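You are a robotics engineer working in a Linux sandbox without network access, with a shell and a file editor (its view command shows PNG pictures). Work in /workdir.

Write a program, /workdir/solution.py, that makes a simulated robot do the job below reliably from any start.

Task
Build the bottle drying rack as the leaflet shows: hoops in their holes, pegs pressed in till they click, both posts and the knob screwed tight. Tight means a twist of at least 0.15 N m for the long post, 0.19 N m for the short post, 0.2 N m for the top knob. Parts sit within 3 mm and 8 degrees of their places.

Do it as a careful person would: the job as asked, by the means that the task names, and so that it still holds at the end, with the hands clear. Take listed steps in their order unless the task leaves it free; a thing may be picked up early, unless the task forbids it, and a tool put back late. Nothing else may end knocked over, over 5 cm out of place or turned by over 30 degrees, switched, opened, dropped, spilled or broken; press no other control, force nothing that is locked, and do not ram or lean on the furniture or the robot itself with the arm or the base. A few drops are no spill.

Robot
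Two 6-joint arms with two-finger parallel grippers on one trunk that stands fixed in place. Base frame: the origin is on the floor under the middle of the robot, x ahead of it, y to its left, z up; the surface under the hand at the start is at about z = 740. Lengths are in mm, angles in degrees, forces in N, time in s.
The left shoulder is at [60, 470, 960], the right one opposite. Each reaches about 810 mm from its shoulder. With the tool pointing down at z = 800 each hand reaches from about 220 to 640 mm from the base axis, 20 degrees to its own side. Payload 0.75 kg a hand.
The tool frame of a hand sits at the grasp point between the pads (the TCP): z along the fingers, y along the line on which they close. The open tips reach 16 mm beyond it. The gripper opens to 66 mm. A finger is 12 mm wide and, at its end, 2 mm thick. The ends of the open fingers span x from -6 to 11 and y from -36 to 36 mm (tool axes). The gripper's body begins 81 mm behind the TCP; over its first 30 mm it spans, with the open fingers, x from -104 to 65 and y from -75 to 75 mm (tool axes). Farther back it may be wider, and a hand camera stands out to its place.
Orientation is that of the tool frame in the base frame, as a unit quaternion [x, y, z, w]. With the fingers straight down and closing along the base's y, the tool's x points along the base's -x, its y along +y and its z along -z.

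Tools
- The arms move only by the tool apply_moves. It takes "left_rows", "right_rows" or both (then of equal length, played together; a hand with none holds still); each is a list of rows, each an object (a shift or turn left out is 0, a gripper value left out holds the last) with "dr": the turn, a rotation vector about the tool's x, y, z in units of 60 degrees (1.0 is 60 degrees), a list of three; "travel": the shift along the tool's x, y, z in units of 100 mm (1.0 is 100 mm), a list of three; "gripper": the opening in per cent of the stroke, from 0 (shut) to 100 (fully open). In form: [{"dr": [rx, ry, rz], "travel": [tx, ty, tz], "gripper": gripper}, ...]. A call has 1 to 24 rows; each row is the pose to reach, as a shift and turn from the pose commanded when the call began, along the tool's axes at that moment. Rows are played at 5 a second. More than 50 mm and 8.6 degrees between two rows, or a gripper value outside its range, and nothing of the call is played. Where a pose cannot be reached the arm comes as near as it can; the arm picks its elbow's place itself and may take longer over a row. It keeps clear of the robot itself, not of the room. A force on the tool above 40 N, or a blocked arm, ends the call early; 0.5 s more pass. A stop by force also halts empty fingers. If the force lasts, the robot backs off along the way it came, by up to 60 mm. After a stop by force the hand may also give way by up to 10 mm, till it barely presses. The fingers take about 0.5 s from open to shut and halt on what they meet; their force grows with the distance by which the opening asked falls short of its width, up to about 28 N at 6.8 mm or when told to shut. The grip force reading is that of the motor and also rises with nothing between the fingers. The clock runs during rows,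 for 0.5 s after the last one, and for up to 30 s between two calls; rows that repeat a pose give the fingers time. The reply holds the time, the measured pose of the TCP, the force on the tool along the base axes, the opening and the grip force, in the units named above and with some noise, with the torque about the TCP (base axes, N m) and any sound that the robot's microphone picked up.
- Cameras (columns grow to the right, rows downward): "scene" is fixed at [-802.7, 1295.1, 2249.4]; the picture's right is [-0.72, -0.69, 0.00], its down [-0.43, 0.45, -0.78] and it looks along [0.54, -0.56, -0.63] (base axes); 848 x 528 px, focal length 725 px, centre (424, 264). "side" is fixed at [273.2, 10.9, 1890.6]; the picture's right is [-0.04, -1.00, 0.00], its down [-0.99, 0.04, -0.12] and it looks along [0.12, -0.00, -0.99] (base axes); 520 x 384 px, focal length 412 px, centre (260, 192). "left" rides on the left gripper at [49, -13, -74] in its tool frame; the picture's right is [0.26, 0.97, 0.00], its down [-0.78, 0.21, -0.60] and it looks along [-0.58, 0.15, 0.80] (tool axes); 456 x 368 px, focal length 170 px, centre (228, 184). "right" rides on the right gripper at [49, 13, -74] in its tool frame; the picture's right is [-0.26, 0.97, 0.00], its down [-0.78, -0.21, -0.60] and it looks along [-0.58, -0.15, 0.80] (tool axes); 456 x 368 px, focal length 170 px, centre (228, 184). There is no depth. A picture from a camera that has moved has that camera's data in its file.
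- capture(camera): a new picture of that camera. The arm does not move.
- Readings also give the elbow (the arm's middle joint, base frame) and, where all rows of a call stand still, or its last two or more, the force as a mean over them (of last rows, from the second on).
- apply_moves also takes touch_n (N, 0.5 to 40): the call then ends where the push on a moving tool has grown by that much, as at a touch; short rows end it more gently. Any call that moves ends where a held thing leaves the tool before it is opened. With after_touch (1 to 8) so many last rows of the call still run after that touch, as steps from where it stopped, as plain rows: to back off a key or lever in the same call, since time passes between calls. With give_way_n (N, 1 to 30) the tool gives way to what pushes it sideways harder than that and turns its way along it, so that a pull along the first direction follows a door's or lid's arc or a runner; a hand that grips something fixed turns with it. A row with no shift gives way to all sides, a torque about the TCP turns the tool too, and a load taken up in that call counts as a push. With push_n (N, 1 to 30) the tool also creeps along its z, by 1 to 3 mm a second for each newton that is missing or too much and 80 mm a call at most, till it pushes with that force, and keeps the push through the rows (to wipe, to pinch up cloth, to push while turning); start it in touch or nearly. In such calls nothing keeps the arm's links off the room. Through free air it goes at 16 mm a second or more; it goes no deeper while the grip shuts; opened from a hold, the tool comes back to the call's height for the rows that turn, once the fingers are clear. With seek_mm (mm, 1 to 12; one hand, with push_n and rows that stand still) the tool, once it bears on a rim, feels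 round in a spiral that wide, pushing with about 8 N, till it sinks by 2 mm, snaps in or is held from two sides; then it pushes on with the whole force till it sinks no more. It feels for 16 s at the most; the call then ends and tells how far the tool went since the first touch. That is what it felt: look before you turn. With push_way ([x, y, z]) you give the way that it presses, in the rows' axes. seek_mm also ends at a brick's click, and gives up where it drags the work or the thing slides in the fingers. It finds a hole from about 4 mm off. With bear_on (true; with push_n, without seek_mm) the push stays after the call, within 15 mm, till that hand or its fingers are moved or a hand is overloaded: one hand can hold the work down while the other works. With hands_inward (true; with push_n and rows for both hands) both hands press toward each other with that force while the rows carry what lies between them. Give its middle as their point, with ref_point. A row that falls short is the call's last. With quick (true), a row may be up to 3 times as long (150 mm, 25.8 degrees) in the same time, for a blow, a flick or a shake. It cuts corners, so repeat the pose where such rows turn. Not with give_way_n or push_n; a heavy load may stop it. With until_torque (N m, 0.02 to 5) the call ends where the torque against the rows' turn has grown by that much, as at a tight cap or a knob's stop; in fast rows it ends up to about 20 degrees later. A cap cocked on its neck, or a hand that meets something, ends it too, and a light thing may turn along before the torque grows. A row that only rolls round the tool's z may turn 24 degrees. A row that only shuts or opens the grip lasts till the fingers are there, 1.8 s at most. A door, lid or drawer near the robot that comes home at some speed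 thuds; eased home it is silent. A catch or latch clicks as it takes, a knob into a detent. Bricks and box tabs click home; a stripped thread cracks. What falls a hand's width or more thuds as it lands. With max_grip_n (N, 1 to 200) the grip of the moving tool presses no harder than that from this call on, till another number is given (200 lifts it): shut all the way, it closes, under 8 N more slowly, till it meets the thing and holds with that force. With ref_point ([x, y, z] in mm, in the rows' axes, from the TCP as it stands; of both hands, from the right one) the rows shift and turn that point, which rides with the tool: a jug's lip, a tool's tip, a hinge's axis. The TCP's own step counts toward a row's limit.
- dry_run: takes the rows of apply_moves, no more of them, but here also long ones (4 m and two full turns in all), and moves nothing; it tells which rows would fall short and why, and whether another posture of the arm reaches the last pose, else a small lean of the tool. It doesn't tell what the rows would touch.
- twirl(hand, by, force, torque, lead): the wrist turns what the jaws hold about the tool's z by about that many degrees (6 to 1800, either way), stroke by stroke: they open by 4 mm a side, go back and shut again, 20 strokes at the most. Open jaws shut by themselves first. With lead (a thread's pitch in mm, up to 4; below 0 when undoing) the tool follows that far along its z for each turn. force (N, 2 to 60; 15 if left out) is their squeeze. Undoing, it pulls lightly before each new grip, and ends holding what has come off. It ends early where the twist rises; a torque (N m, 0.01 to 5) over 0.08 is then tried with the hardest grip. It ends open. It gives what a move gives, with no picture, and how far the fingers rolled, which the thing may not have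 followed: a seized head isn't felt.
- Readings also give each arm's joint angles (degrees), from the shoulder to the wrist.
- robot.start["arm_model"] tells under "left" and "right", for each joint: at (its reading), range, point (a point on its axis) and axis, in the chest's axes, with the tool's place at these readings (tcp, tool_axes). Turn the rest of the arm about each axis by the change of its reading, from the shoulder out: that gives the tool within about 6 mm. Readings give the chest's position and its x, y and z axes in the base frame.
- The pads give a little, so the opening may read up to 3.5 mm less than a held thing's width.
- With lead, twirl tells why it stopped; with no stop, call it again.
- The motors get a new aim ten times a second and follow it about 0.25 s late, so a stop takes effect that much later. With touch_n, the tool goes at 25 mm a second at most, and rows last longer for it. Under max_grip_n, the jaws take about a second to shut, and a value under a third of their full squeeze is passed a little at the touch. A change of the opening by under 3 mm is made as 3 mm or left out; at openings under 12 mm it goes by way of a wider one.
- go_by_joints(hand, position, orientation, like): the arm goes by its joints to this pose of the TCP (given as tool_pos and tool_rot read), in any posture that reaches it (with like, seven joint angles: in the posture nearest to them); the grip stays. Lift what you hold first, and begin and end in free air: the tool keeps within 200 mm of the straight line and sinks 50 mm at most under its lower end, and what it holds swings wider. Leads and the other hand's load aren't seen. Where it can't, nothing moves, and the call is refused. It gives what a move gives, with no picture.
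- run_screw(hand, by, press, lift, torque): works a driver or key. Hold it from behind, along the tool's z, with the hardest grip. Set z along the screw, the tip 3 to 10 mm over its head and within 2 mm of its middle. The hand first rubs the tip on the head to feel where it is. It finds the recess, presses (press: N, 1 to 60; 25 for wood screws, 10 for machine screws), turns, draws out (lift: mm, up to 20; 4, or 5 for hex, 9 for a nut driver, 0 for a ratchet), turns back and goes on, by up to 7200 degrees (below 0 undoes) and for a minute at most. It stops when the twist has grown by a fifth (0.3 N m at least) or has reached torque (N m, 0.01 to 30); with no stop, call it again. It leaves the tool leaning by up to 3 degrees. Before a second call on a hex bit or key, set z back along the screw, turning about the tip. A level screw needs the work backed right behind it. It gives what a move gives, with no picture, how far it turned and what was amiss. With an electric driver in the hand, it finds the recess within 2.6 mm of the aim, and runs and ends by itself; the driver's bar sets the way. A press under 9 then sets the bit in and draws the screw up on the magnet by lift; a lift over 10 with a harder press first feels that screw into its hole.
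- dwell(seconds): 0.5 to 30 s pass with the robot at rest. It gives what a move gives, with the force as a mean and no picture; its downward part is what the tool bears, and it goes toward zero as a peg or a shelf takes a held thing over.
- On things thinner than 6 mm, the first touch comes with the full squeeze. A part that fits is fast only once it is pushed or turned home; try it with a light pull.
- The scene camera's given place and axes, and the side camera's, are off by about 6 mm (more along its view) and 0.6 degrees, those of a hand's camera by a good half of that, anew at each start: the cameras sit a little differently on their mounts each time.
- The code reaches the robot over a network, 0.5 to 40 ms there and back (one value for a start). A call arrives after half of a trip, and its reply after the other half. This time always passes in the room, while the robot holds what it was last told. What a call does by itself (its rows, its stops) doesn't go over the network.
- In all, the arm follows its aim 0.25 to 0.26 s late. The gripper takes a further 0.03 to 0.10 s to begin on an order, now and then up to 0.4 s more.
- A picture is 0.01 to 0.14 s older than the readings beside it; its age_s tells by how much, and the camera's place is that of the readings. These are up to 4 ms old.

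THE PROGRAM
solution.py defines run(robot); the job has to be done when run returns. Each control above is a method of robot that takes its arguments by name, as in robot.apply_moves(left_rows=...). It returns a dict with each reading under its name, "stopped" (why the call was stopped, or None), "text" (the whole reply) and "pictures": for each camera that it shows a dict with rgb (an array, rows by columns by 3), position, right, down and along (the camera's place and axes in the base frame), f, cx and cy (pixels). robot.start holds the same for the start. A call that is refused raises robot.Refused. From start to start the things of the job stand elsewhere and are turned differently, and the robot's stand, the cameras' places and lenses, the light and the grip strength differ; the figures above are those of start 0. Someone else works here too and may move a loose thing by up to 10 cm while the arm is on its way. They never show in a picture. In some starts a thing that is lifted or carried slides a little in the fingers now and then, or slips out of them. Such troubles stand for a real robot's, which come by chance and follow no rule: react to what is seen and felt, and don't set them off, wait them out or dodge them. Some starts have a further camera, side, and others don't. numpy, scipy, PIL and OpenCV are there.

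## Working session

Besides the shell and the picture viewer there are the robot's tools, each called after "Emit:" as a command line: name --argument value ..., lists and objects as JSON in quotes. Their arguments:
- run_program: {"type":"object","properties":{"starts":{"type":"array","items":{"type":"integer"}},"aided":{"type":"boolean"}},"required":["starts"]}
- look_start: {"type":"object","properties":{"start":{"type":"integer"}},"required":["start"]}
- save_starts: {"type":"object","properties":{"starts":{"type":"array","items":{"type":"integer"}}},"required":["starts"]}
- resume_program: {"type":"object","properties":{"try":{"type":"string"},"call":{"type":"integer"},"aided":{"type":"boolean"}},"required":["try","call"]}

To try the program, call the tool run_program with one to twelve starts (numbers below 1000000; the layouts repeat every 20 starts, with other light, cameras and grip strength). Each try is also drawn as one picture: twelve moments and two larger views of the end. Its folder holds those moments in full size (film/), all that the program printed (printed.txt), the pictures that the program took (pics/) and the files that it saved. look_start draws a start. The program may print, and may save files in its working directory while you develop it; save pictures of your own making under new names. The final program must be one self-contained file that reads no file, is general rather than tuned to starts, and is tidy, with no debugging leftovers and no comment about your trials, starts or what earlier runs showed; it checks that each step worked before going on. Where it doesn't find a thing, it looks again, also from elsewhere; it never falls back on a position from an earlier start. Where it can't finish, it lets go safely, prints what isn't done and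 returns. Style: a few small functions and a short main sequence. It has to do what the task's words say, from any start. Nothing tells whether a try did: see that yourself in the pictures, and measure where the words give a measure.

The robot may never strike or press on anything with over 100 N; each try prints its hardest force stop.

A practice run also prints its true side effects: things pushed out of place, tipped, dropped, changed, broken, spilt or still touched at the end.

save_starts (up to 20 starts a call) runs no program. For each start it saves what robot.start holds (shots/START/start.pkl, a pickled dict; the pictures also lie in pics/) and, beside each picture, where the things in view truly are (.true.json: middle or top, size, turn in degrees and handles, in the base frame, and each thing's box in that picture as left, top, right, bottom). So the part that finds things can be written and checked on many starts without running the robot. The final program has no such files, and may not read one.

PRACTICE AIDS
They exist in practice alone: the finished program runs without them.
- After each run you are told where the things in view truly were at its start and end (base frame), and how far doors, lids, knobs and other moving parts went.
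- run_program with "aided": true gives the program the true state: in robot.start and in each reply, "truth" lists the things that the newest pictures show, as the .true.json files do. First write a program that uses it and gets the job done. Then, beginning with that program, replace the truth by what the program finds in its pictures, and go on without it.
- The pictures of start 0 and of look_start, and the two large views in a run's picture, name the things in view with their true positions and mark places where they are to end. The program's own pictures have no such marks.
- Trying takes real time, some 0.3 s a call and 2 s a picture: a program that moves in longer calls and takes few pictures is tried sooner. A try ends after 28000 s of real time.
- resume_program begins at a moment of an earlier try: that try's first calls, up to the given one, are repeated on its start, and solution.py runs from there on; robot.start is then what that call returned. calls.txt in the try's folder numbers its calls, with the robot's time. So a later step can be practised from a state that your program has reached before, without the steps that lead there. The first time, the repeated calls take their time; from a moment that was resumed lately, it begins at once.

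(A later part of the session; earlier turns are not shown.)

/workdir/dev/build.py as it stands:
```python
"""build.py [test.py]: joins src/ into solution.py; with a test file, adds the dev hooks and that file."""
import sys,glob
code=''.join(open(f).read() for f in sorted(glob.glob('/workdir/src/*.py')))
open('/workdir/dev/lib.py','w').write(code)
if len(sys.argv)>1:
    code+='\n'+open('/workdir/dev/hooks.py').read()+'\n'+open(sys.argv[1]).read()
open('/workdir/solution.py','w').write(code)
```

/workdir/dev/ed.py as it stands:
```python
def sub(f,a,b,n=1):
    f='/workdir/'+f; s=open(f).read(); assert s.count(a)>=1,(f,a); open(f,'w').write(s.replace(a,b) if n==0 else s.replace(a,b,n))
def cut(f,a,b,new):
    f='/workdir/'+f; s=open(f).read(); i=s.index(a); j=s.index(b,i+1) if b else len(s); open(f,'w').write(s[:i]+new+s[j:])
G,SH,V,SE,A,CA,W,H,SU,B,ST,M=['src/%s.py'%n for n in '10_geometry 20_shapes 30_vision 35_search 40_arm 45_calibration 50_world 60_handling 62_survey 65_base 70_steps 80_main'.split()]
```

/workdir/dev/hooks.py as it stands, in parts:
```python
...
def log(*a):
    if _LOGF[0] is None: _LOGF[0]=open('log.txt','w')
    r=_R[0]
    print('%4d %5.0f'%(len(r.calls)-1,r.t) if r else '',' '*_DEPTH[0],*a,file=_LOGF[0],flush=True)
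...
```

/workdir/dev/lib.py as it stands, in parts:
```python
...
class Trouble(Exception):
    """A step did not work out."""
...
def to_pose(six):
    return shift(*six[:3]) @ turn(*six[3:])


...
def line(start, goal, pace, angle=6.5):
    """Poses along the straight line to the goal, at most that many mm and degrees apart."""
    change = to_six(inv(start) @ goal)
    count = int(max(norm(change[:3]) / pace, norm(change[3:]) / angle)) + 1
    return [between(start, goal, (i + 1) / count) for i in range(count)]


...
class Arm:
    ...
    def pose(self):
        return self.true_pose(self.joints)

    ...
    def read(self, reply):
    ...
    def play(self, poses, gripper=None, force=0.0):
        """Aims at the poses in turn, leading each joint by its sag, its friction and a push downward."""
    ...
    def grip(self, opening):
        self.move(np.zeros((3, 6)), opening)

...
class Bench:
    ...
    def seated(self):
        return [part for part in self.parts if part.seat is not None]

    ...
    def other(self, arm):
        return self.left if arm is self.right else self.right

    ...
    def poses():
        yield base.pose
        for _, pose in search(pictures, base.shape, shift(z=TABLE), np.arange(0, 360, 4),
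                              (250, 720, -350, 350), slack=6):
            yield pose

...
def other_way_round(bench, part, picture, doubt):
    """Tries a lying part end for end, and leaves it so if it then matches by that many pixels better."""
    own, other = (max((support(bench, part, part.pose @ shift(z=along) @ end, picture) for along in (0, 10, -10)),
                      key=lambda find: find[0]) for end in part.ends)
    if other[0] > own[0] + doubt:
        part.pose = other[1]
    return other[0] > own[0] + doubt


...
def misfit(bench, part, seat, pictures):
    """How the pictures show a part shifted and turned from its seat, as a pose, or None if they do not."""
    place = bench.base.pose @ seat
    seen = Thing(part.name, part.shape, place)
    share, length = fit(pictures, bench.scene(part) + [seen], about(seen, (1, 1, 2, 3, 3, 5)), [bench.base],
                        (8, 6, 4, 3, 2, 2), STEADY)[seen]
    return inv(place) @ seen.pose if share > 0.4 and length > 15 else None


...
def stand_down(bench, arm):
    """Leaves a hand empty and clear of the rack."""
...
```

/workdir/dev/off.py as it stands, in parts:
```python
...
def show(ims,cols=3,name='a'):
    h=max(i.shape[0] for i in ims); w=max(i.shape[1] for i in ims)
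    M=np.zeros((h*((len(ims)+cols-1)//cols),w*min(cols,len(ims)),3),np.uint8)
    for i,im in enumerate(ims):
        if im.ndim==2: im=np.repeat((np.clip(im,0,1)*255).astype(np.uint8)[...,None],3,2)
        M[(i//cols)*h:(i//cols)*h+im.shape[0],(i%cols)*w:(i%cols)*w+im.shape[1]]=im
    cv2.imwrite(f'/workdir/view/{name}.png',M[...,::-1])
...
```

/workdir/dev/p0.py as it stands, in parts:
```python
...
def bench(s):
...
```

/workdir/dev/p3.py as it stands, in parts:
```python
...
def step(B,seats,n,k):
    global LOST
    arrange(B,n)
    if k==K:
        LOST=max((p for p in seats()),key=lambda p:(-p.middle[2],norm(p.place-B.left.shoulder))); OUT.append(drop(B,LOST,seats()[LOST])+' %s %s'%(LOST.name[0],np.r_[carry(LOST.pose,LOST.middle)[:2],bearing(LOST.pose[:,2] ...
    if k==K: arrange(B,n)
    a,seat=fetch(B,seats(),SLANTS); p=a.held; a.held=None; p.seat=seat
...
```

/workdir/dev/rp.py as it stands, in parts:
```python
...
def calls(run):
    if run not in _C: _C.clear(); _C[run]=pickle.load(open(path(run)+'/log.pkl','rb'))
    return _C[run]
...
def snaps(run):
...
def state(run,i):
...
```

View /workdir/runs/032_start309/film.png

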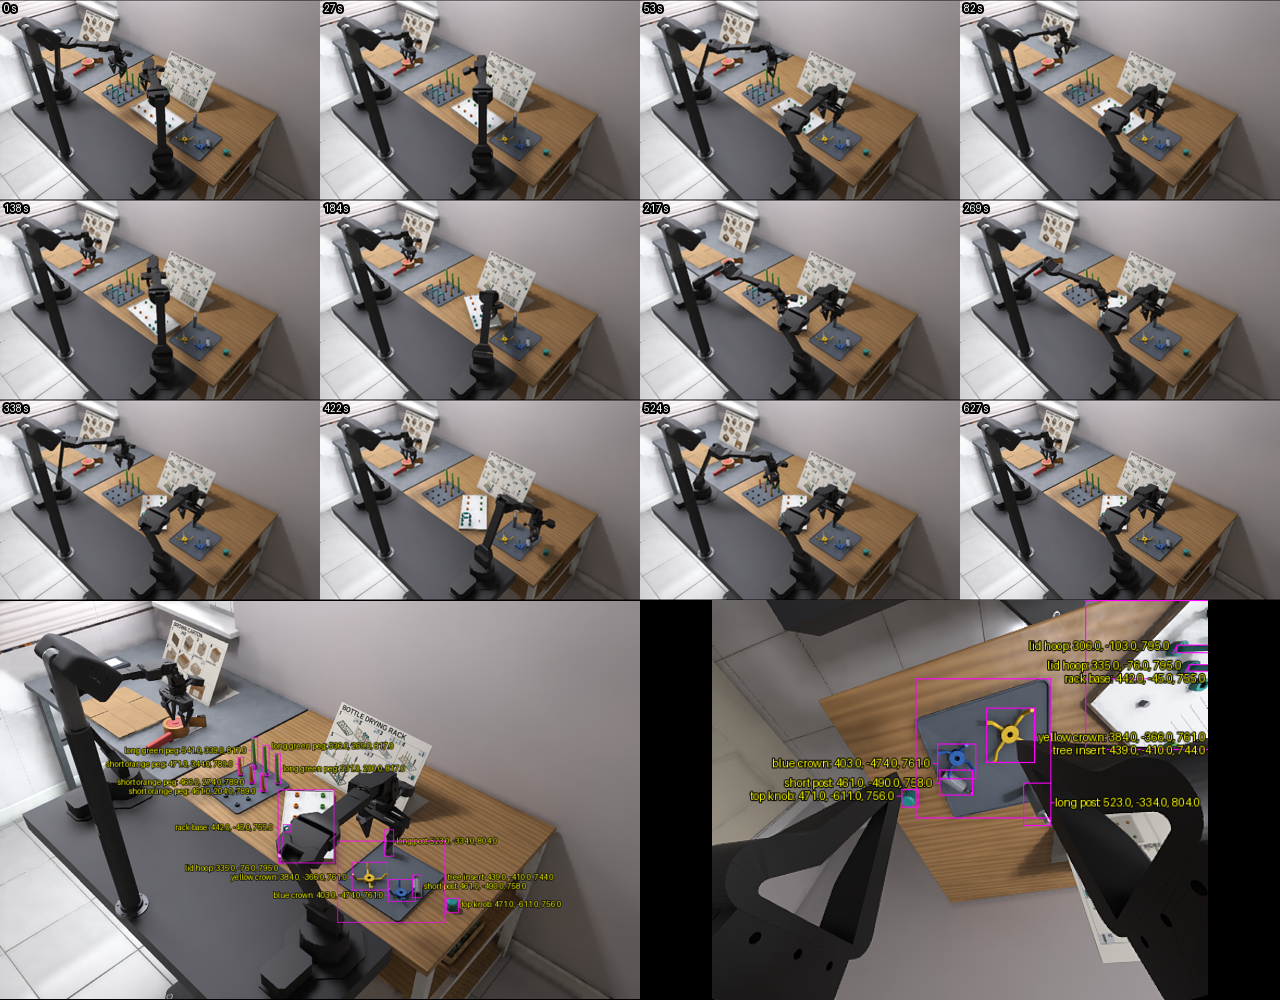

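Emit:
run_program --starts '[310,311,312,313,314,315,316,317,318,319]' --aided true

```text
start 310: the program ran to its end; ended at 1075 s after 656 calls; force stops 0; side effects: none; picture: runs/034_start310/film.png
truly, at the start (base frame, mm): rack base middle [434.0, -30.0, 755.0], turned -93.0 degrees; lid hoop middle [344.0, 426.0, 783.0], turned -106.0 degrees; lid hoop middle [324.0, 359.0, 783.0], turned -106.0 degrees; lid hoop middle [304.0, 292.0, 783.0], turned -106.0 degrees; yellow crown middle [342.0, -305.0, 761.0], turned -177.0 degrees; blue crown middle [384.0, -432.0, 761.0], turned 4.0 degrees; long green peg middle [502.0, 380.0, 817.0], turned -106.0 degrees; long green peg middle [482.0, 312.0, 817.0], turned -106.0 degrees; long green peg middle [463.0, 245.0, 817.0], turned -106.0 degrees; short orange peg middle [435.0, 399.0, 789.0], turned -106.0 degrees; short orange peg middle [415.0, 332.0, 789.0], turned -106.0 degrees; short orange peg middle [395.0, 265.0, 789.0], turned -106.0 degrees; long post middle [475.0, -295.0, 804.0], turned -90.0 degrees; short post middle [639.0, -252.0, 753.0], turned -125.0 degrees; top knob middle [425.0, -562.0, 756.0], turned 138.0 degrees; peg insert middle [391.0, 339.0, 749.0], turned -106.0 degrees
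truly, at the end (base frame, mm): rack base middle [359.0, 10.0, 755.0], turned -117.0 degrees; lid hoop middle [272.0, -57.0, 795.0], turned -117.0 degrees; lid hoop middle [290.0, -21.0, 795.0], turned -117.0 degrees; lid hoop middle [254.0, -93.0, 795.0], turned 63.0 degrees; yellow crown middle [347.0, -101.0, 868.0], turned -118.0 degrees; blue crown middle [347.0, -101.0, 937.0], turned 63.0 degrees; long green peg middle [440.0, 58.0, 829.0], turned -122.0 degrees; long green peg middle [470.0, 116.0, 829.0], turned -129.0 degrees; long green peg middle [411.0, 1.0, 829.0], turned -132.0 degrees; short orange peg middle [356.0, 102.0, 802.0], turned -130.0 degrees; short orange peg middle [386.0, 160.0, 801.0], turned -116.0 degrees; short orange peg middle [326.0, 44.0, 802.0], turned -133.0 degrees; long post middle [347.0, -101.0, 817.0], turned 7.0 degrees; short post middle [347.0, -101.0, 906.0], turned 9.0 degrees; top knob middle [347.0, -101.0, 951.0], turned -18.0 degrees; tree insert middle [390.0, -370.0, 744.0], turned -90.0 degrees

start 311: the program ran to its end; ended at 1172 s after 699 calls; force stops 0; side effects: none; picture: runs/034_start311/film.png
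truly, at the start (base frame, mm): rack base middle [407.0, 87.0, 755.0], turned -88.0 degrees; lid hoop middle [295.0, 482.0, 783.0], turned -91.0 degrees; lid hoop middle [294.0, 412.0, 783.0], turned -91.0 degrees; lid hoop middle [293.0, 342.0, 783.0], turned -91.0 degrees; yellow crown middle [344.0, -204.0, 761.0], turned 69.0 degrees; blue crown middle [382.0, -326.0, 761.0], turned 161.0 degrees; long green peg middle [460.0, 480.0, 817.0], turned -91.0 degrees; long green peg middle [459.0, 410.0, 817.0], turned -91.0 degrees; long green peg middle [458.0, 340.0, 817.0], turned -91.0 degrees; short orange peg middle [390.0, 481.0, 789.0], turned -91.0 degrees; short orange peg middle [389.0, 411.0, 789.0], turned -91.0 degrees; short orange peg middle [388.0, 341.0, 789.0], turned -91.0 degrees; long post middle [475.0, -195.0, 804.0], turned -90.0 degrees; short post middle [563.0, -27.0, 753.0], turned -108.0 degrees; top knob middle [393.0, -461.0, 756.0], turned 123.0 degrees; peg insert middle [364.0, 411.0, 749.0], turned -91.0 degrees
truly, at the end (base frame, mm): rack base middle [329.0, 50.0, 755.0], turned -102.0 degrees; lid hoop middle [271.0, 1.0, 795.0], turned -102.0 degrees; lid hoop middle [263.0, -38.0, 795.0], turned -102.0 degrees; lid hoop middle [255.0, -77.0, 795.0], turned -102.0 degrees; yellow crown middle [348.0, -60.0, 868.0], turned 78.0 degrees; blue crown middle [348.0, -61.0, 937.0], turned -100.0 degrees; long green peg middle [408.0, 182.0, 829.0], turned -110.0 degrees; long green peg middle [395.0, 118.0, 829.0], turned -99.0 degrees; long green peg middle [381.0, 55.0, 829.0], turned -133.0 degrees; short orange peg middle [315.0, 201.0, 802.0], turned -135.0 degrees; short orange peg middle [301.0, 138.0, 801.0], turned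 -151.0 degrees; short orange peg middle [288.0, 74.0, 802.0], turned -131.0 degrees; long post middle [347.0, -61.0, 817.0], turned 4.0 degrees; short post middle [347.0, -61.0, 906.0], turned 137.0 degrees; top knob middle [347.0, -61.0, 951.0], turned -51.0 degrees; peg insert middle [363.0, 412.0, 749.0], turned -91.0 degrees
set_hoop: the short post is not where it was seen
set_hoop: the right hand is held up

start 312: the program ran to its end; ended at 988 s after 595 calls; force stops 0; side effects: none; picture: runs/034_start312/film.png
truly, at the start (base frame, mm): rack base middle [450.0, -40.0, 755.0], turned -86.0 degrees; lid hoop middle [315.0, 402.0, 783.0], turned -95.0 degrees; lid hoop middle [309.0, 332.0, 783.0], turned -95.0 degrees; lid hoop middle [302.0, 262.0, 783.0], turned -95.0 degrees; yellow crown middle [335.0, -325.0, 761.0], turned -90.0 degrees; blue crown middle [355.0, -435.0, 761.0], turned -90.0 degrees; long green peg middle [479.0, 387.0, 817.0], turned -95.0 degrees; long green peg middle [473.0, 317.0, 817.0], turned -95.0 degrees; long green peg middle [466.0, 247.0, 817.0], turned -95.0 degrees; short orange peg middle [410.0, 393.0, 789.0], turned -95.0 degrees; short orange peg middle [403.0, 323.0, 789.0], turned -95.0 degrees; short orange peg middle [397.0, 254.0, 789.0], turned -95.0 degrees; long post middle [475.0, -295.0, 804.0], turned -90.0 degrees; short post middle [292.0, -27.0, 753.0], turned -145.0 degrees; top knob middle [351.0, -525.0, 756.0], turned 53.0 degrees; peg insert middle [378.0, 326.0, 749.0], turned -95.0 degrees
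truly, at the end (base frame, mm): rack base middle [318.0, 14.0, 755.0], turned -117.0 degrees; lid hoop middle [248.0, -17.0, 795.0], turned -117.0 degrees; lid hoop middle [230.0, -53.0, 795.0], turned -117.0 degrees; lid hoop middle [212.0, -88.0, 795.0], turned -117.0 degrees; yellow crown middle [305.0, -98.0, 868.0], turned -27.0 degrees; blue crown middle [305.0, -97.0, 937.0], turned -26.0 degrees; long green peg middle [429.0, 120.0, 829.0], turned -131.0 degrees; long green peg middle [399.0, 62.0, 829.0], turned -128.0 degrees; long green peg middle [369.0, 4.0, 829.0], turned -131.0 degrees; short orange peg middle [345.0, 164.0, 801.0], turned -136.0 degrees; short orange peg middle [315.0, 106.0, 802.0], turned -130.0 degrees; short orange peg middle [285.0, 48.0, 801.0], turned -139.0 degrees; long post middle [305.0, -97.0, 817.0], turned 13.0 degrees; short post middle [305.0, -97.0, 906.0], turned 41.0 degrees; top knob middle [305.0, -97.0, 951.0], turned -144.0 degrees; tree insert middle [390.0, -370.0, 744.0], turned -90.0 degrees

start 313: the program ran to its end; ended at 971 s after 584 calls; force stops 0; side effects: none; picture: runs/034_start313/film.png
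truly, at the start (base frame, mm): rack base middle [390.0, -33.0, 755.0], turned -78.0 degrees; lid hoop middle [323.0, 378.0, 783.0], turned -89.0 degrees; lid hoop middle [324.0, 308.0, 783.0], turned -89.0 degrees; lid hoop middle [326.0, 238.0, 783.0], turned -89.0 degrees; yellow crown middle [390.0, -313.0, 761.0], turned 28.0 degrees; blue crown middle [355.0, -435.0, 761.0], turned -90.0 degrees; long green peg middle [488.0, 382.0, 817.0], turned -89.0 degrees; long green peg middle [489.0, 312.0, 817.0], turned -89.0 degrees; long green peg middle [491.0, 242.0, 817.0], turned -89.0 degrees; short orange peg middle [418.0, 380.0, 789.0], turned -89.0 degrees; short orange peg middle [419.0, 310.0, 789.0], turned -89.0 degrees; short orange peg middle [421.0, 240.0, 789.0], turned -89.0 degrees; long post middle [475.0, -295.0, 804.0], turned -90.0 degrees; short post middle [353.0, -567.0, 753.0], turned -6.0 degrees; top knob middle [475.0, -445.0, 761.0], turned -90.0 degrees; peg insert middle [394.0, 310.0, 749.0], turned -89.0 degrees
truly, at the end (base frame, mm): rack base middle [370.0, -23.0, 755.0], turned -125.0 degrees; lid hoop middle [297.0, -45.0, 795.0], turned -125.0 degrees; lid hoop middle [275.0, -78.0, 795.0], turned -125.0 degrees; lid hoop middle [252.0, -111.0, 795.0], turned -125.0 degrees; yellow crown middle [343.0, -132.0, 868.0], turned 56.0 degrees; blue crown middle [342.0, -132.0, 937.0], turned -34.0 degrees; long green peg middle [494.0, 67.0, 829.0], turned -127.0 degrees; long green peg middle [457.0, 14.0, 829.0], turned -122.0 degrees; long green peg middle [420.0, -40.0, 829.0], turned -124.0 degrees; short orange peg middle [417.0, 121.0, 802.0], turned -127.0 degrees; short orange peg middle [379.0, 68.0, 801.0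], turned -114.0 degrees; short orange peg middle [342.0, 15.0, 802.0], turned -133.0 degrees; long post middle [343.0, -132.0, 817.0], turned 18.0 degrees; short post middle [343.0, -132.0, 906.0], turned 70.0 degrees; top knob middle [343.0, -132.0, 951.0], turned 103.0 degrees; tree insert middle [390.0, -370.0, 744.0], turned -90.0 degrees

start 314: the program ran to its end; ended at 1019 s after 620 calls; force stops 0; side effects: none; picture: runs/034_start314/film.png
truly, at the start (base frame, mm): rack base middle [506.0, 23.0, 755.0], turned -94.0 degrees; lid hoop middle [404.0, 458.0, 783.0], turned -92.0 degrees; lid hoop middle [402.0, 388.0, 783.0], turned -92.0 degrees; lid hoop middle [401.0, 318.0, 783.0], turned -92.0 degrees; yellow crown middle [464.0, -257.0, 761.0], turned 176.0 degrees; blue crown middle [491.0, -377.0, 761.0], turned -164.0 degrees; long green peg middle [569.0, 454.0, 817.0], turned -92.0 degrees; long green peg middle [567.0, 384.0, 817.0], turned -92.0 degrees; long green peg middle [566.0, 314.0, 817.0], turned -92.0 degrees; short orange peg middle [499.0, 456.0, 789.0], turned -92.0 degrees; short orange peg middle [497.0, 386.0, 789.0], turned -92.0 degrees; short orange peg middle [496.0, 316.0, 789.0], turned -92.0 degrees; long post middle [575.0, -245.0, 804.0], turned -90.0 degrees; short post middle [708.0, -183.0, 753.0], turned 27.0 degrees; top knob middle [533.0, -495.0, 756.0], turned -102.0 degrees; peg insert middle [472.0, 386.0, 749.0], turned -92.0 degrees
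truly, at the end (base frame, mm): rack base middle [394.0, 3.0, 755.0], turned -99.0 degrees; lid hoop middle [339.0, -49.0, 795.0], turned -99.0 degrees; lid hoop middle [332.0, -88.0, 795.0], turned -99.0 degrees; lid hoop middle [326.0, -128.0, 795.0], turned -99.0 degrees; yellow crown middle [417.0, -106.0, 868.0], turned -99.0 degrees; blue crown middle [417.0, -107.0, 937.0], turned -98.0 degrees; long green peg middle [467.0, 138.0, 829.0], turned -101.0 degrees; long green peg middle [456.0, 74.0, 829.0], turned -132.0 degrees; long green peg middle [446.0, 10.0, 829.0], turned -129.0 degrees; short orange peg middle [373.0, 153.0, 802.0], turned -130.0 degrees; short orange peg middle [363.0, 89.0, 801.0], turned -133.0 degrees; short orange peg middle [352.0, 25.0, 802.0], turned -129.0 degrees; long post middle [417.0, -107.0, 817.0], turned -3.0 degrees; short post middle [417.0, -107.0, 906.0], turned -78.0 degrees; top knob middle [417.0, -107.0, 951.0], turned 87.0 degrees; peg insert middle [467.0, 388.0, 749.0], turned -92.0 degrees

start 315: the program ran to its end; ended at 993 s after 609 calls; force stops 0; side effects: none; picture: runs/034_start315/film.png
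truly, at the start (base frame, mm): rack base middle [419.0, 21.0, 755.0], turned -71.0 degrees; lid hoop middle [351.0, 426.0, 783.0], turned -88.0 degrees; lid hoop middle [353.0, 356.0, 783.0], turned -88.0 degrees; lid hoop middle [355.0, 286.0, 783.0], turned -88.0 degrees; yellow crown middle [385.0, -275.0, 761.0], turned -90.0 degrees; blue crown middle [452.0, -375.0, 761.0], turned -153.0 degrees; long green peg middle [516.0, 431.0, 817.0], turned -88.0 degrees; long green peg middle [518.0, 361.0, 817.0], turned -88.0 degrees; long green peg middle [520.0, 291.0, 817.0], turned -88.0 degrees; short orange peg middle [446.0, 429.0, 789.0], turned -88.0 degrees; short orange peg middle [448.0, 359.0, 789.0], turned -88.0 degrees; short orange peg middle [450.0, 289.0, 789.0], turned -88.0 degrees; long post middle [525.0, -245.0, 804.0], turned -90.0 degrees; short post middle [480.0, -250.0, 758.0], turned -138.0 degrees; top knob middle [361.0, -407.0, 761.0], turned -102.0 degrees; peg insert middle [423.0, 358.0, 749.0], turned -88.0 degrees
truly, at the end (base frame, mm): rack base middle [399.0, 29.0, 755.0], turned -118.0 degrees; lid hoop middle [330.0, -3.0, 795.0], turned -118.0 degrees; lid hoop middle [311.0, -38.0, 795.0], turned -118.0 degrees; lid hoop middle [293.0, -74.0, 795.0], turned -118.0 degrees; yellow crown middle [386.0, -83.0, 868.0], turned -27.0 degrees; blue crown middle [386.0, -84.0, 937.0], turned -116.0 degrees; long green peg middle [511.0, 133.0, 829.0], turned -117.0 degrees; long green peg middle [481.0, 76.0, 829.0], turned -119.0 degrees; long green peg middle [451.0, 18.0, 829.0], turned -126.0 degrees; short orange peg middle [427.0, 178.0, 802.0], turned -119.0 degrees; short orange peg middle [397.0, 120.0, 801.0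], turned -118.0 degrees; short orange peg middle [366.0, 63.0, 802.0], turned -123.0 degrees; long post middle [386.0, -83.0, 817.0], turned 1.0 degrees; short post middle [386.0, -83.0, 906.0], turned 122.0 degrees; top knob middle [386.0, -83.0, 951.0], turned 86.0 degrees; peg insert middle [421.0, 360.0, 749.0], turned -88.0 degrees

start 316: the program ran to its end; ended at 1028 s after 629 calls; force stops 0; side effects: none; picture: runs/034_start316/film.png
truly, at the start (base frame, mm): rack base middle [506.0, -49.0, 755.0], turned -94.0 degrees; lid hoop middle [421.0, 401.0, 783.0], turned -104.0 degrees; lid hoop middle [404.0, 333.0, 783.0], turned -104.0 degrees; lid hoop middle [388.0, 265.0, 783.0], turned -104.0 degrees; yellow crown middle [483.0, -331.0, 761.0], turned 171.0 degrees; blue crown middle [455.0, -435.0, 761.0], turned -90.0 degrees; long green peg middle [582.0, 361.0, 817.0], turned -104.0 degrees; long green peg middle [565.0, 293.0, 817.0], turned -104.0 degrees; long green peg middle [548.0, 225.0, 817.0], turned -104.0 degrees; short orange peg middle [514.0, 378.0, 789.0], turned -104.0 degrees; short orange peg middle [497.0, 310.0, 789.0], turned -104.0 degrees; short orange peg middle [480.0, 242.0, 789.0], turned -104.0 degrees; long post middle [575.0, -295.0, 804.0], turned -90.0 degrees; short post middle [575.0, -370.0, 784.0], turned -90.0 degrees; top knob middle [658.0, -109.0, 756.0], turned -148.0 degrees; peg insert middle [472.0, 316.0, 749.0], turned -104.0 degrees
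truly, at the end (base frame, mm): rack base middle [424.0, -13.0, 755.0], turned -108.0 degrees; lid hoop middle [361.0, -56.0, 795.0], turned -108.0 degrees; lid hoop middle [348.0, -94.0, 795.0], turned -108.0 degrees; lid hoop middle [336.0, -132.0, 795.0], turned -108.0 degrees; yellow crown middle [430.0, -125.0, 868.0], turned -107.0 degrees; blue crown middle [429.0, -126.0, 937.0], turned -16.0 degrees; long green peg middle [516.0, 109.0, 829.0], turned -130.0 degrees; long green peg middle [496.0, 47.0, 829.0], turned -166.0 degrees; long green peg middle [476.0, -14.0, 829.0], turned -123.0 degrees; short orange peg middle [425.0, 139.0, 802.0], turned -137.0 degrees; short orange peg middle [405.0, 77.0, 802.0], turned -140.0 degrees; short orange peg middle [385.0, 15.0, 801.0], turned -137.0 degrees; long post middle [430.0, -125.0, 817.0], turned 8.0 degrees; short post middle [430.0, -125.0, 906.0], turned -14.0 degrees; top knob middle [430.0, -125.0, 951.0], turned 131.0 degrees; tree insert middle [490.0, -370.0, 744.0], turned -90.0 degrees

start 317: the program ran to its end; ended at 1103 s after 660 calls; force stops 0; side effects: none; picture: runs/034_start317/film.png
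truly, at the start (base frame, mm): rack base middle [450.0, -71.0, 755.0], turned -81.0 degrees; lid hoop middle [302.0, 338.0, 783.0], turned -89.0 degrees; lid hoop middle [303.0, 268.0, 783.0], turned -89.0 degrees; lid hoop middle [304.0, 198.0, 783.0], turned -89.0 degrees; yellow crown middle [385.0, -381.0, 761.0], turned -13.0 degrees; blue crown middle [347.0, -484.0, 761.0], turned -91.0 degrees; long green peg middle [467.0, 341.0, 817.0], turned -89.0 degrees; long green peg middle [468.0, 271.0, 817.0], turned -89.0 degrees; long green peg middle [469.0, 201.0, 817.0], turned -89.0 degrees; short orange peg middle [397.0, 340.0, 789.0], turned -89.0 degrees; short orange peg middle [398.0, 270.0, 789.0], turned -89.0 degrees; short orange peg middle [399.0, 200.0, 789.0], turned -89.0 degrees; long post middle [470.0, -347.0, 804.0], turned -91.0 degrees; short post middle [346.0, -342.0, 758.0], turned -176.0 degrees; top knob middle [466.0, -497.0, 761.0], turned -91.0 degrees; peg insert middle [373.0, 269.0, 749.0], turned -89.0 degrees
truly, at the end (base frame, mm): rack base middle [379.0, -41.0, 755.0], turned -133.0 degrees; lid hoop middle [304.0, -53.0, 795.0], turned -133.0 degrees; lid hoop middle [277.0, -82.0, 795.0], turned -133.0 degrees; lid hoop middle [249.0, -111.0, 795.0], turned -133.0 degrees; yellow crown middle [337.0, -145.0, 868.0], turned 48.0 degrees; blue crown middle [337.0, -145.0, 937.0], turned -43.0 degrees; long green peg middle [515.0, 30.0, 829.0], turned -86.0 degrees; long green peg middle [471.0, -18.0, 829.0], turned -167.0 degrees; long green peg middle [426.0, -65.0, 829.0], turned -135.0 degrees; short orange peg middle [446.0, 95.0, 801.0], turned -122.0 degrees; short orange peg middle [401.0, 48.0, 801.0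], turned -109.0 degrees; short orange peg middle [357.0, 0.0, 802.0], turned -101.0 degrees; long post middle [336.0, -145.0, 817.0], turned 20.0 degrees; short post middle [336.0, -145.0, 906.0], turned 54.0 degrees; top knob middle [336.0, -145.0, 951.0], turned 94.0 degrees; tree insert middle [382.0, -420.0, 744.0], turned -91.0 degrees
screw_on: the right arm stopped in row 10 (right hand): the held thing left the tool; the commanded pose is now the measured one

start 318: the program ran to its end; ended at 944 s after 562 calls; force stops 0; side effects: none; picture: runs/034_start318/film.png
truly, at the start (base frame, mm): rack base middle [436.0, 30.0, 755.0], turned -87.0 degrees; lid hoop middle [323.0, 428.0, 783.0], turned -88.0 degrees; lid hoop middle [326.0, 358.0, 783.0], turned -88.0 degrees; lid hoop middle [328.0, 288.0, 783.0], turned -88.0 degrees; yellow crown middle [392.0, -279.0, 761.0], turned -89.0 degrees; blue crown middle [352.0, -369.0, 761.0], turned -91.0 degrees; long green peg middle [488.0, 434.0, 817.0], turned -88.0 degrees; long green peg middle [491.0, 364.0, 817.0], turned -88.0 degrees; long green peg middle [493.0, 294.0, 817.0], turned -88.0 degrees; short orange peg middle [418.0, 431.0, 789.0], turned -88.0 degrees; short orange peg middle [421.0, 361.0, 789.0], turned -88.0 degrees; short orange peg middle [423.0, 291.0, 789.0], turned -88.0 degrees; long post middle [473.0, -230.0, 804.0], turned -91.0 degrees; short post middle [406.0, -465.0, 753.0], turned -163.0 degrees; top knob middle [340.0, -486.0, 756.0], turned -23.0 degrees; peg insert middle [396.0, 360.0, 749.0], turned -88.0 degrees
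truly, at the end (base frame, mm): rack base middle [350.0, 35.0, 755.0], turned -113.0 degrees; lid hoop middle [283.0, -2.0, 795.0], turned -113.0 degrees; lid hoop middle [268.0, -39.0, 795.0], turned -112.0 degrees; lid hoop middle [253.0, -76.0, 795.0], turned -112.0 degrees; yellow crown middle [346.0, -76.0, 868.0], turned -21.0 degrees; blue crown middle [347.0, -77.0, 937.0], turned -22.0 degrees; long green peg middle [451.0, 150.0, 829.0], turned -127.0 degrees; long green peg middle [426.0, 90.0, 829.0], turned -113.0 degrees; long green peg middle [402.0, 30.0, 829.0], turned -141.0 degrees; short orange peg middle [364.0, 187.0, 801.0], turned -124.0 degrees; short orange peg middle [339.0, 127.0, 801.0], turned -124.0 degrees; short orange peg middle [314.0, 66.0, 801.0], turned -121.0 degrees; long post middle [346.0, -77.0, 817.0], turned 7.0 degrees; short post middle [346.0, -77.0, 906.0], turned 66.0 degrees; top knob middle [346.0, -77.0, 951.0], turned 174.0 degrees; peg insert middle [393.0, 361.0, 749.0], turned -87.0 degrees

start 319: the program ran to its end; ended at 979 s after 605 calls; force stops 0; side effects: none; picture: runs/034_start319/film.png
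truly, at the start (base frame, mm): rack base middle [467.0, -32.0, 755.0], turned -71.0 degrees; lid hoop middle [344.0, 385.0, 783.0], turned -86.0 degrees; lid hoop middle [349.0, 315.0, 783.0], turned -86.0 degrees; lid hoop middle [355.0, 246.0, 783.0], turned -86.0 degrees; yellow crown middle [410.0, -304.0, 761.0], turned -120.0 degrees; blue crown middle [434.0, -426.0, 761.0], turned 77.0 degrees; long green peg middle [509.0, 397.0, 817.0], turned -86.0 degrees; long green peg middle [514.0, 327.0, 817.0], turned -86.0 degrees; long green peg middle [519.0, 258.0, 817.0], turned -86.0 degrees; short orange peg middle [439.0, 392.0, 789.0], turned -86.0 degrees; short orange peg middle [444.0, 322.0, 789.0], turned -86.0 degrees; short orange peg middle [449.0, 252.0, 789.0], turned -86.0 degrees; long post middle [525.0, -295.0, 804.0], turned -90.0 degrees; short post middle [525.0, -370.0, 784.0], turned -90.0 degrees; top knob middle [459.0, -548.0, 756.0], turned 124.0 degrees; peg insert middle [419.0, 320.0, 749.0], turned -86.0 degrees
truly, at the end (base frame, mm): rack base middle [411.0, -13.0, 755.0], turned -122.0 degrees; lid hoop middle [340.0, -39.0, 795.0], turned -122.0 degrees; lid hoop middle [318.0, -73.0, 795.0], turned -122.0 degrees; lid hoop middle [297.0, -106.0, 795.0], turned -122.0 degrees; yellow crown middle [389.0, -123.0, 868.0], turned -123.0 degrees; blue crown middle [389.0, -123.0, 937.0], turned 148.0 degrees; long green peg middle [531.0, 83.0, 829.0], turned -108.0 degrees; long green peg middle [496.0, 28.0, 829.0], turned -122.0 degrees; long green peg middle [461.0, -27.0, 829.0], turned -133.0 degrees; short orange peg middle [450.0, 134.0, 801.0], turned -123.0 degrees; short orange peg middle [416.0, 79.0, 801.0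], turned -111.0 degrees; short orange peg middle [381.0, 24.0, 801.0], turned -116.0 degrees; long post middle [389.0, -123.0, 817.0], turned 17.0 degrees; short post middle [389.0, -123.0, 906.0], turned -2.0 degrees; top knob middle [389.0, -123.0, 951.0], turned -28.0 degrees; tree insert middle [440.0, -370.0, 744.0], turned -90.0 degrees
```

```bash
cd /workdir; head -36 runs/034_start311/log.txt | sed 's/np.float64//g;s/array//g' | cut -c1-190; echo; grep -B3 -A6 "left the tool" runs/034_start317/log.txt | sed 's/np.float64//g;s/array//g'| cut -c1-170 | head -16; grep -il crack runs/*/log.txt | head -3; for d in runs/034_*; do echo $d $(grep -E "^ *[0-9]+ +[0-9]+ +(stroke ->|screw_on [lst])" $d/log.txt | awk '{print $3=="stroke"?$5:"|"}' | grep -v "^0.00"); done
```

```text
  47    85    hunt -> ('short post', '0.78', ([ 578.,   11.,  751., -116.,   87.]), [([563.0, -27.0, 753.0], -108.0, 90)]) cpu6
  49   116    other_way_round -> ('short post', 0, np.True_, [-103, -113, -106, -102, -53, -40]) 
  49   116   locate_parts -> [('short post', ([579., -34., 757.,  85.,  96.]))] base [408.5  88.2 740.  -88.3   0. ] cpu26
  49   116  survey -> ok cpu30
  49   116  count_parts -> ok 
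  49   116    plan -> none 
  49   116    pick ('right', 'short post', ([578.5, -33.7, 756.9, -29. ,  95.7]), 'tilt 130', ([-11.,   0.,  18.]))
  51   125     glance short post 0.30/66 d[24.6 -3.8  5.9  4.3]
  51   125    TROUBLE in pick the short post is not where it was seen
  51   125  recover 1
  84   181    hunt -> ('short post', '0.76', ([ 606., -103.,  753.,  -46.,   90.]), [([575.0, -78.0, 753.0], 48.0, 90)]) 
  86   195    other_way_round -> ('short post', 0, np.False_, [161, 35, 163, 94, 35, 110]) 
  86   195   locate_parts -> [('short post', ([ 606., -103.,  753.,  -46.,   90.]))] base [408.3  88.1 740.  -88.3   0. ] cpu9
  86   195  recover -> ok cpu10
  86   195    plan -> none 
  86   195    pick ('right', 'short post', ([ 606. , -103.1,  753.2,   50.6,   89.6]), 'tilt 80', ([-12.,   0.,  49.]))
  88   204     glance short post 0.94/125 d[-0.8 -1.1  2.5  3.7]
  88   204     other_way_round -> ('short post', 20, np.False_, [299, 112, 299, 186, 35, 186]) 
  90   205     glance short post 0.97/259 d[ 0.3  0.3 -0.4  4.1]
  91   206       !! [' row 3 (row 3: joint 2 at its end (1 is at the shoulder); short by 5.0 mm and 1.0 degrees)'] None
  92   207       !! [' row 1 (row 1: joint 2 at its end (1 is at the shoulder); short by 3.0 mm and 1.0 degrees)'] None
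  92   207    TROUBLE in pick the right hand is held up
  92   207  recover 2
 127   278    other_way_round -> ('short post', 0, np.False_, [167, 164, 171, 110, 111, 110]) 
 127   278   locate_parts -> [('short post', ([ 606., -104.,  753.,   49.,   90.]))] base [408.5  88.2 740.  -88.3   0.1] cpu8
 127   278  recover -> ok cpu9
 127   278    plan -> none 
 127   278    pick ('right', 'short post', ([ 606.2, -103.9,  752.9,   48.7,   89.9]), 'tilt 80', ([-12.,   0.,  49.]))
 129   288     glance short post 0.93/121 d[-1.  -0.6  2.9  2.9]
 129   288     other_way_round -> ('short post', 20, np.False_, [296, 94, 182, 176, 48, 55]) 
 131   290     glance short post 0.95/255 d[0.  0.  0.1 2.7]
 132   292     push 
 133   293     push -> F [-0.6 -1.2  0.7] T 0.03 open 42.1 
 133   293     push 
 134   294     push -> F [0.1 0.8 7.7] T -0.04 open 42.4 
 134   294     push 

 527   879     grip ('tips', ([759.7, 759.7]))
 529   882    pick -> F [ 1.5  0.2 -2.6] T -0.02 open 31.1 
 529   882    pecks top knob
 530   885       !! ['heard: thud'] stopped in row 10 (right hand): the held thing left the tool; the commanded pose is now the measured one
 530   885      TROUBLE in move the right arm stopped in row 10 (right hand): the held thing left the tool; the commanded pose is now the measured one
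 530   885  recover 1
 562   937   locate_parts -> [] base [ 384.5  -42.8  739.5 -133.6    0.3] 
 562   937  recover -> ok 
 562   937  screw_on top knob
 562   937    pick ('right', 'top knob', ([ 464.2, -501.1,  745.9,   -1. ,    0. ]), 'tilt 0', ([ 0.,  0., 29.]))
 564   944     glance top knob 1.00/63 d[-1.5 -0.5  1.   1.5]
runs/034_start310 | 0.23 | 0.19 0.22 | 0.18 0.19 0.21 0.25
runs/034_start311 | 0.24 | 0.18 0.25 | 0.23 0.14
runs/034_start312 | 0.25 | 0.26 0.23 | 0.23 0.31
runs/034_start313 | 0.30 | 0.31 | 0.35
runs/034_start314 | 0.33 | 0.32 | 0.26 0.34
runs/034_start315 | 0.24 | 0.24 0.21 | 0.35
runs/034_start316 | 0.34 | 0.34 | 0.31
runs/034_start317 | 0.34 | 0.35 | | 0.32
runs/034_start318 | 0.35 | 0.34 | 0.28
runs/034_start319 | 0.27 | 0.19 0.24 | 0.26 0.21
```

```bash
cd /workdir/dev && cat > x15.py <<'E'
from rp import *
import collections
R=collections.defaultdict(list); ims=[]
for f in sorted(glob.glob('/workdir/runs/034_*'))[:10]:
    run=f.split('/')[-1]; C=calls(run); S=snaps(run); L=open(f+'/log.txt').read().split('\n')
    im=np.full((520,340,3),255,np.uint8)
    for l in L:
        w=l.split()
        if len(w)>2 and w[2]=='pecks':
            i=int(w[0]); j=next((k for k in range(i,len(C)) if C[k][0]=='capture'),None); B,a,p=state(run,j)
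            if not a.held: continue
            a.read(C[i][2]); P=[]; cmd=a.pose
            for k in range(i+1,j):
                rows=C[k][1].get(a.name+'_rows')
                if rows:
                    P+=[cmd@to_pose(np.r_[np.multiply(r['travel'],100),np.multiply(r['dr'],60)]) for r in rows]; a.read(C[k][2]); cmd=a.pose
            F=np.array([(q@inv(a.grasp))[:3,3] for q in P]); R[a.held.name].append((F[:,2].max()-740,np.mean(F[:,2])-740,len(F),F[:,0].min()-B.area[0]))
            for q in F: cv2.circle(im,(int((q[0]-150)*.6),int((480-q[1])*.5)),2,(int(np.clip((q[2]-740)*1.3,0,255)),0,int(255-np.clip((q[2]-740)*1.3,0,255))),-1)
    cv2.line(im,(int((B.area[0]-150)*.6),0),(int((B.area[0]-150)*.6),520),(0,0,0)); ims.append(im)
for k,v in R.items(): print(k,np.mean(v,0),np.max(v,0),np.min(v,0))
show(ims[:4],4)
E
python3 x15.py
```

```text
hoop [84.5 69.2 21.7 83.4] [166.1 124.7  34.  120.9] [38.2 35.  16.  36.6]
orange peg [ 54.5  44.9  14.5 140.1] [170.7 119.9  25.  228.8] [31.1 28.7 11.  77.5]
green peg [ 48.1  39.7  15.  225.1] [ 85.7  71.7  19.  305.1] [ 29.5  25.2  11.  170.6]
long post [ 52.2  41.   21.5 151.4] [ 66.8  50.   23.  173.4] [ 36.9  29.3  19.  127.3]
yellow crown [151.4 126.7  18.9 151.5] [162.6 130.7  23.  183.5] [142.4 122.2  15.  124. ]
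short post [176.4 148.2  28.6 146.8] [186.4 156.4  32.  165.5] [160.8 134.9  25.  120.8]
blue crown [223.8 168.   22.8 143.2] [238.6 177.3  27.  162.7] [207.3 159.2  21.  114.9]
top knob [246.3 208.5  35.2 140.8] [258.6 216.2  40.  164.7] [236.5 203.4  31.  117.4]
```

```bash
cd /workdir && grep -h "misfit -> ('[yb]" runs/02[3-9]*/log.txt runs/03*/log.txt | grep -o "'0\.[0-9]*/[0-9]*'" | tr -d "'" | sort | head -12 | tr '\n' ' '; echo; grep -h "misfit -> ('[yb]" runs/02[3-9]*/log.txt runs/03*/log.txt | wc -l; grep -h "misfit -> ('hoop" runs/02[3-9]*/log.txt runs/03*/log.txt | grep -o "'0\.[0-9]*/[0-9]*'" | tr -d "'" | sort | head -22 | tr '\n' ' '; echo; grep -h "check_grip -> ('[yb].* crown" runs/02[3-9]*/log.txt runs/03*/log.txt | grep -o "crown 0\.[0-9]*/[0-9]*" | cut -c7- | sort | head -20 | tr '\n' ' '; cat dev/t4.py | head -14
```

```text
0.54/240 0.87/171 0.88/179 0.88/181 0.88/187 0.88/244 0.88/248 0.89/172 0.89/213 0.89/221 0.90/171 0.90/176 
126
0.59/83 0.62/77 0.64/80 0.66/86 0.67/81 0.67/83 0.68/66 0.68/79 0.68/81 0.69/62 0.69/74 0.69/84 0.69/84 0.69/86 0.70/77 0.70/77 0.70/79 0.70/80 0.70/83 0.70/86 0.70/92 0.71/69 
0.13/165 0.18/164 0.26/183 0.27/182 0.78/147 0.79/141 0.80/142 0.81/137 0.82/142 0.82/149 0.82/152 0.82/153 0.82/155 0.82/164 0.82/164 0.83/141 0.84/137 0.84/147 0.84/152 0.84/155 ATTEMPTS=5
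_sab={}
_travel0=travel
def travel(bench,arm,goal,*a,**k):
    if 'rng' not in _sab:
        r=_sab['rng']=np.random.default_rng(int(abs(sum(_R[0].start['right_joint angles']))*10)+int(_R[0].start['pictures']['left']['rgb'].sum()%1000))
        _sab['todo']=[r.choice(['hoop','hoop','orange peg','green peg']),r.choice(['long post','short post','top knob','yellow crown','blue crown'])]
        if norm(np.subtract(_R[0].start['right_joint angles'],[60.6, 17.2, 0.0, 67.3, 0.0, 96.8, 60.3]))<.5: _sab['todo']=[]
    if arm.held and arm.held.name in _sab['todo']:
        _sab['todo'].remove(arm.held.name); share=_sab['rng'].uniform(.2,.7)
        def run(poses,gripper=None):
            del arm.run
            arm.play(poses[:int(len(poses)*share)+1]); log('SABOTAGE',arm.held.name,arm.pose[:3,3].round()); arm.grip(60); arm.grip(0)
            raise Trouble('dropped')
```

```bash
cd /workdir/dev && cat > e.py <<'E'
from ed import *
sub(H,'''    if other[0] > own[0] + doubt:
        part.pose = other[1]
    return other[0] > own[0] + doubt
''','''    if other[0] < max(own[0] + doubt, 0):
        return False
    part.pose = other[1]
    return True
''')
sub(ST,'''    return inv(place) @ seen.pose if share > 0.4 and length > 15 else None''','''    return inv(place) @ seen.pose if share > (0.7 if part in bench.crowns else 0.4) and length > 15 else None''')
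E
python3 e.py; cat > t7.py <<'E'
_sab={}
_travel0=travel
def travel(bench,arm,goal,*a,**k):
    if 'rng' not in _sab:
        r=_sab['rng']=np.random.default_rng(int(abs(sum(_R[0].start['right_joint angles']))*10)+int(_R[0].start['pictures']['left']['rgb'].sum()%1000))
        _sab['todo']=['hoop',r.choice(['orange peg','green peg']),r.choice(['yellow crown','blue crown']),r.choice(['long post','short post','top knob'])]
        _sab['wait']={'hoop':r.integers(3),'orange peg':r.integers(3),'green peg':r.integers(3)}
    if arm.held and arm.held.name in _sab['todo'] and sum(p.name==arm.held.name for p in bench.seated())>=_sab['wait'].get(arm.held.name,0):
        _sab['todo'].remove(arm.held.name); share=_sab['rng'].uniform(.05,.95)
        def run(poses,gripper=None):
            del arm.run
            n=int(len(poses)*share)+1; first=max(n-12,0)
            if first: arm.play(poses[:first])
            def call(control,**kw):
                del arm.call
                rows=kw[arm.name+'_rows']; rows[max(len(rows)-3,0)]['gripper']=100
                return arm.call(control,**kw)
            arm.call=call; arm.play(poses[first:n+2])
            log('SABOTAGE',arm.held.name,'%.2f'%share,arm.pose[:3,3].round()); arm.grip(0)
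            raise Trouble('dropped')
        arm.run=run
    return _travel0(bench,arm,goal,*a,**k)
_persist=persist
def persist(bench,step,*d):
    try: return _persist(bench,step,*d)
    except Trouble:
        if step.__name__ not in('set_hoop','press_peg'): raise
        log('SABOTAGE','skip',step.__name__)
        for arm in sorted(bench.arms,key=lambda arm:arm.pose[2,3]): stand_down(bench,arm)
        if step.__name__=='set_hoop': globals()['straighten_hoops']=lambda b:None; bench.parts=[p for p in bench.parts if p not in bench.hoops or p.seat is not None]
E
cd ..; python3 dev/build.py dev/t7.py
```

```text
(no output)
```

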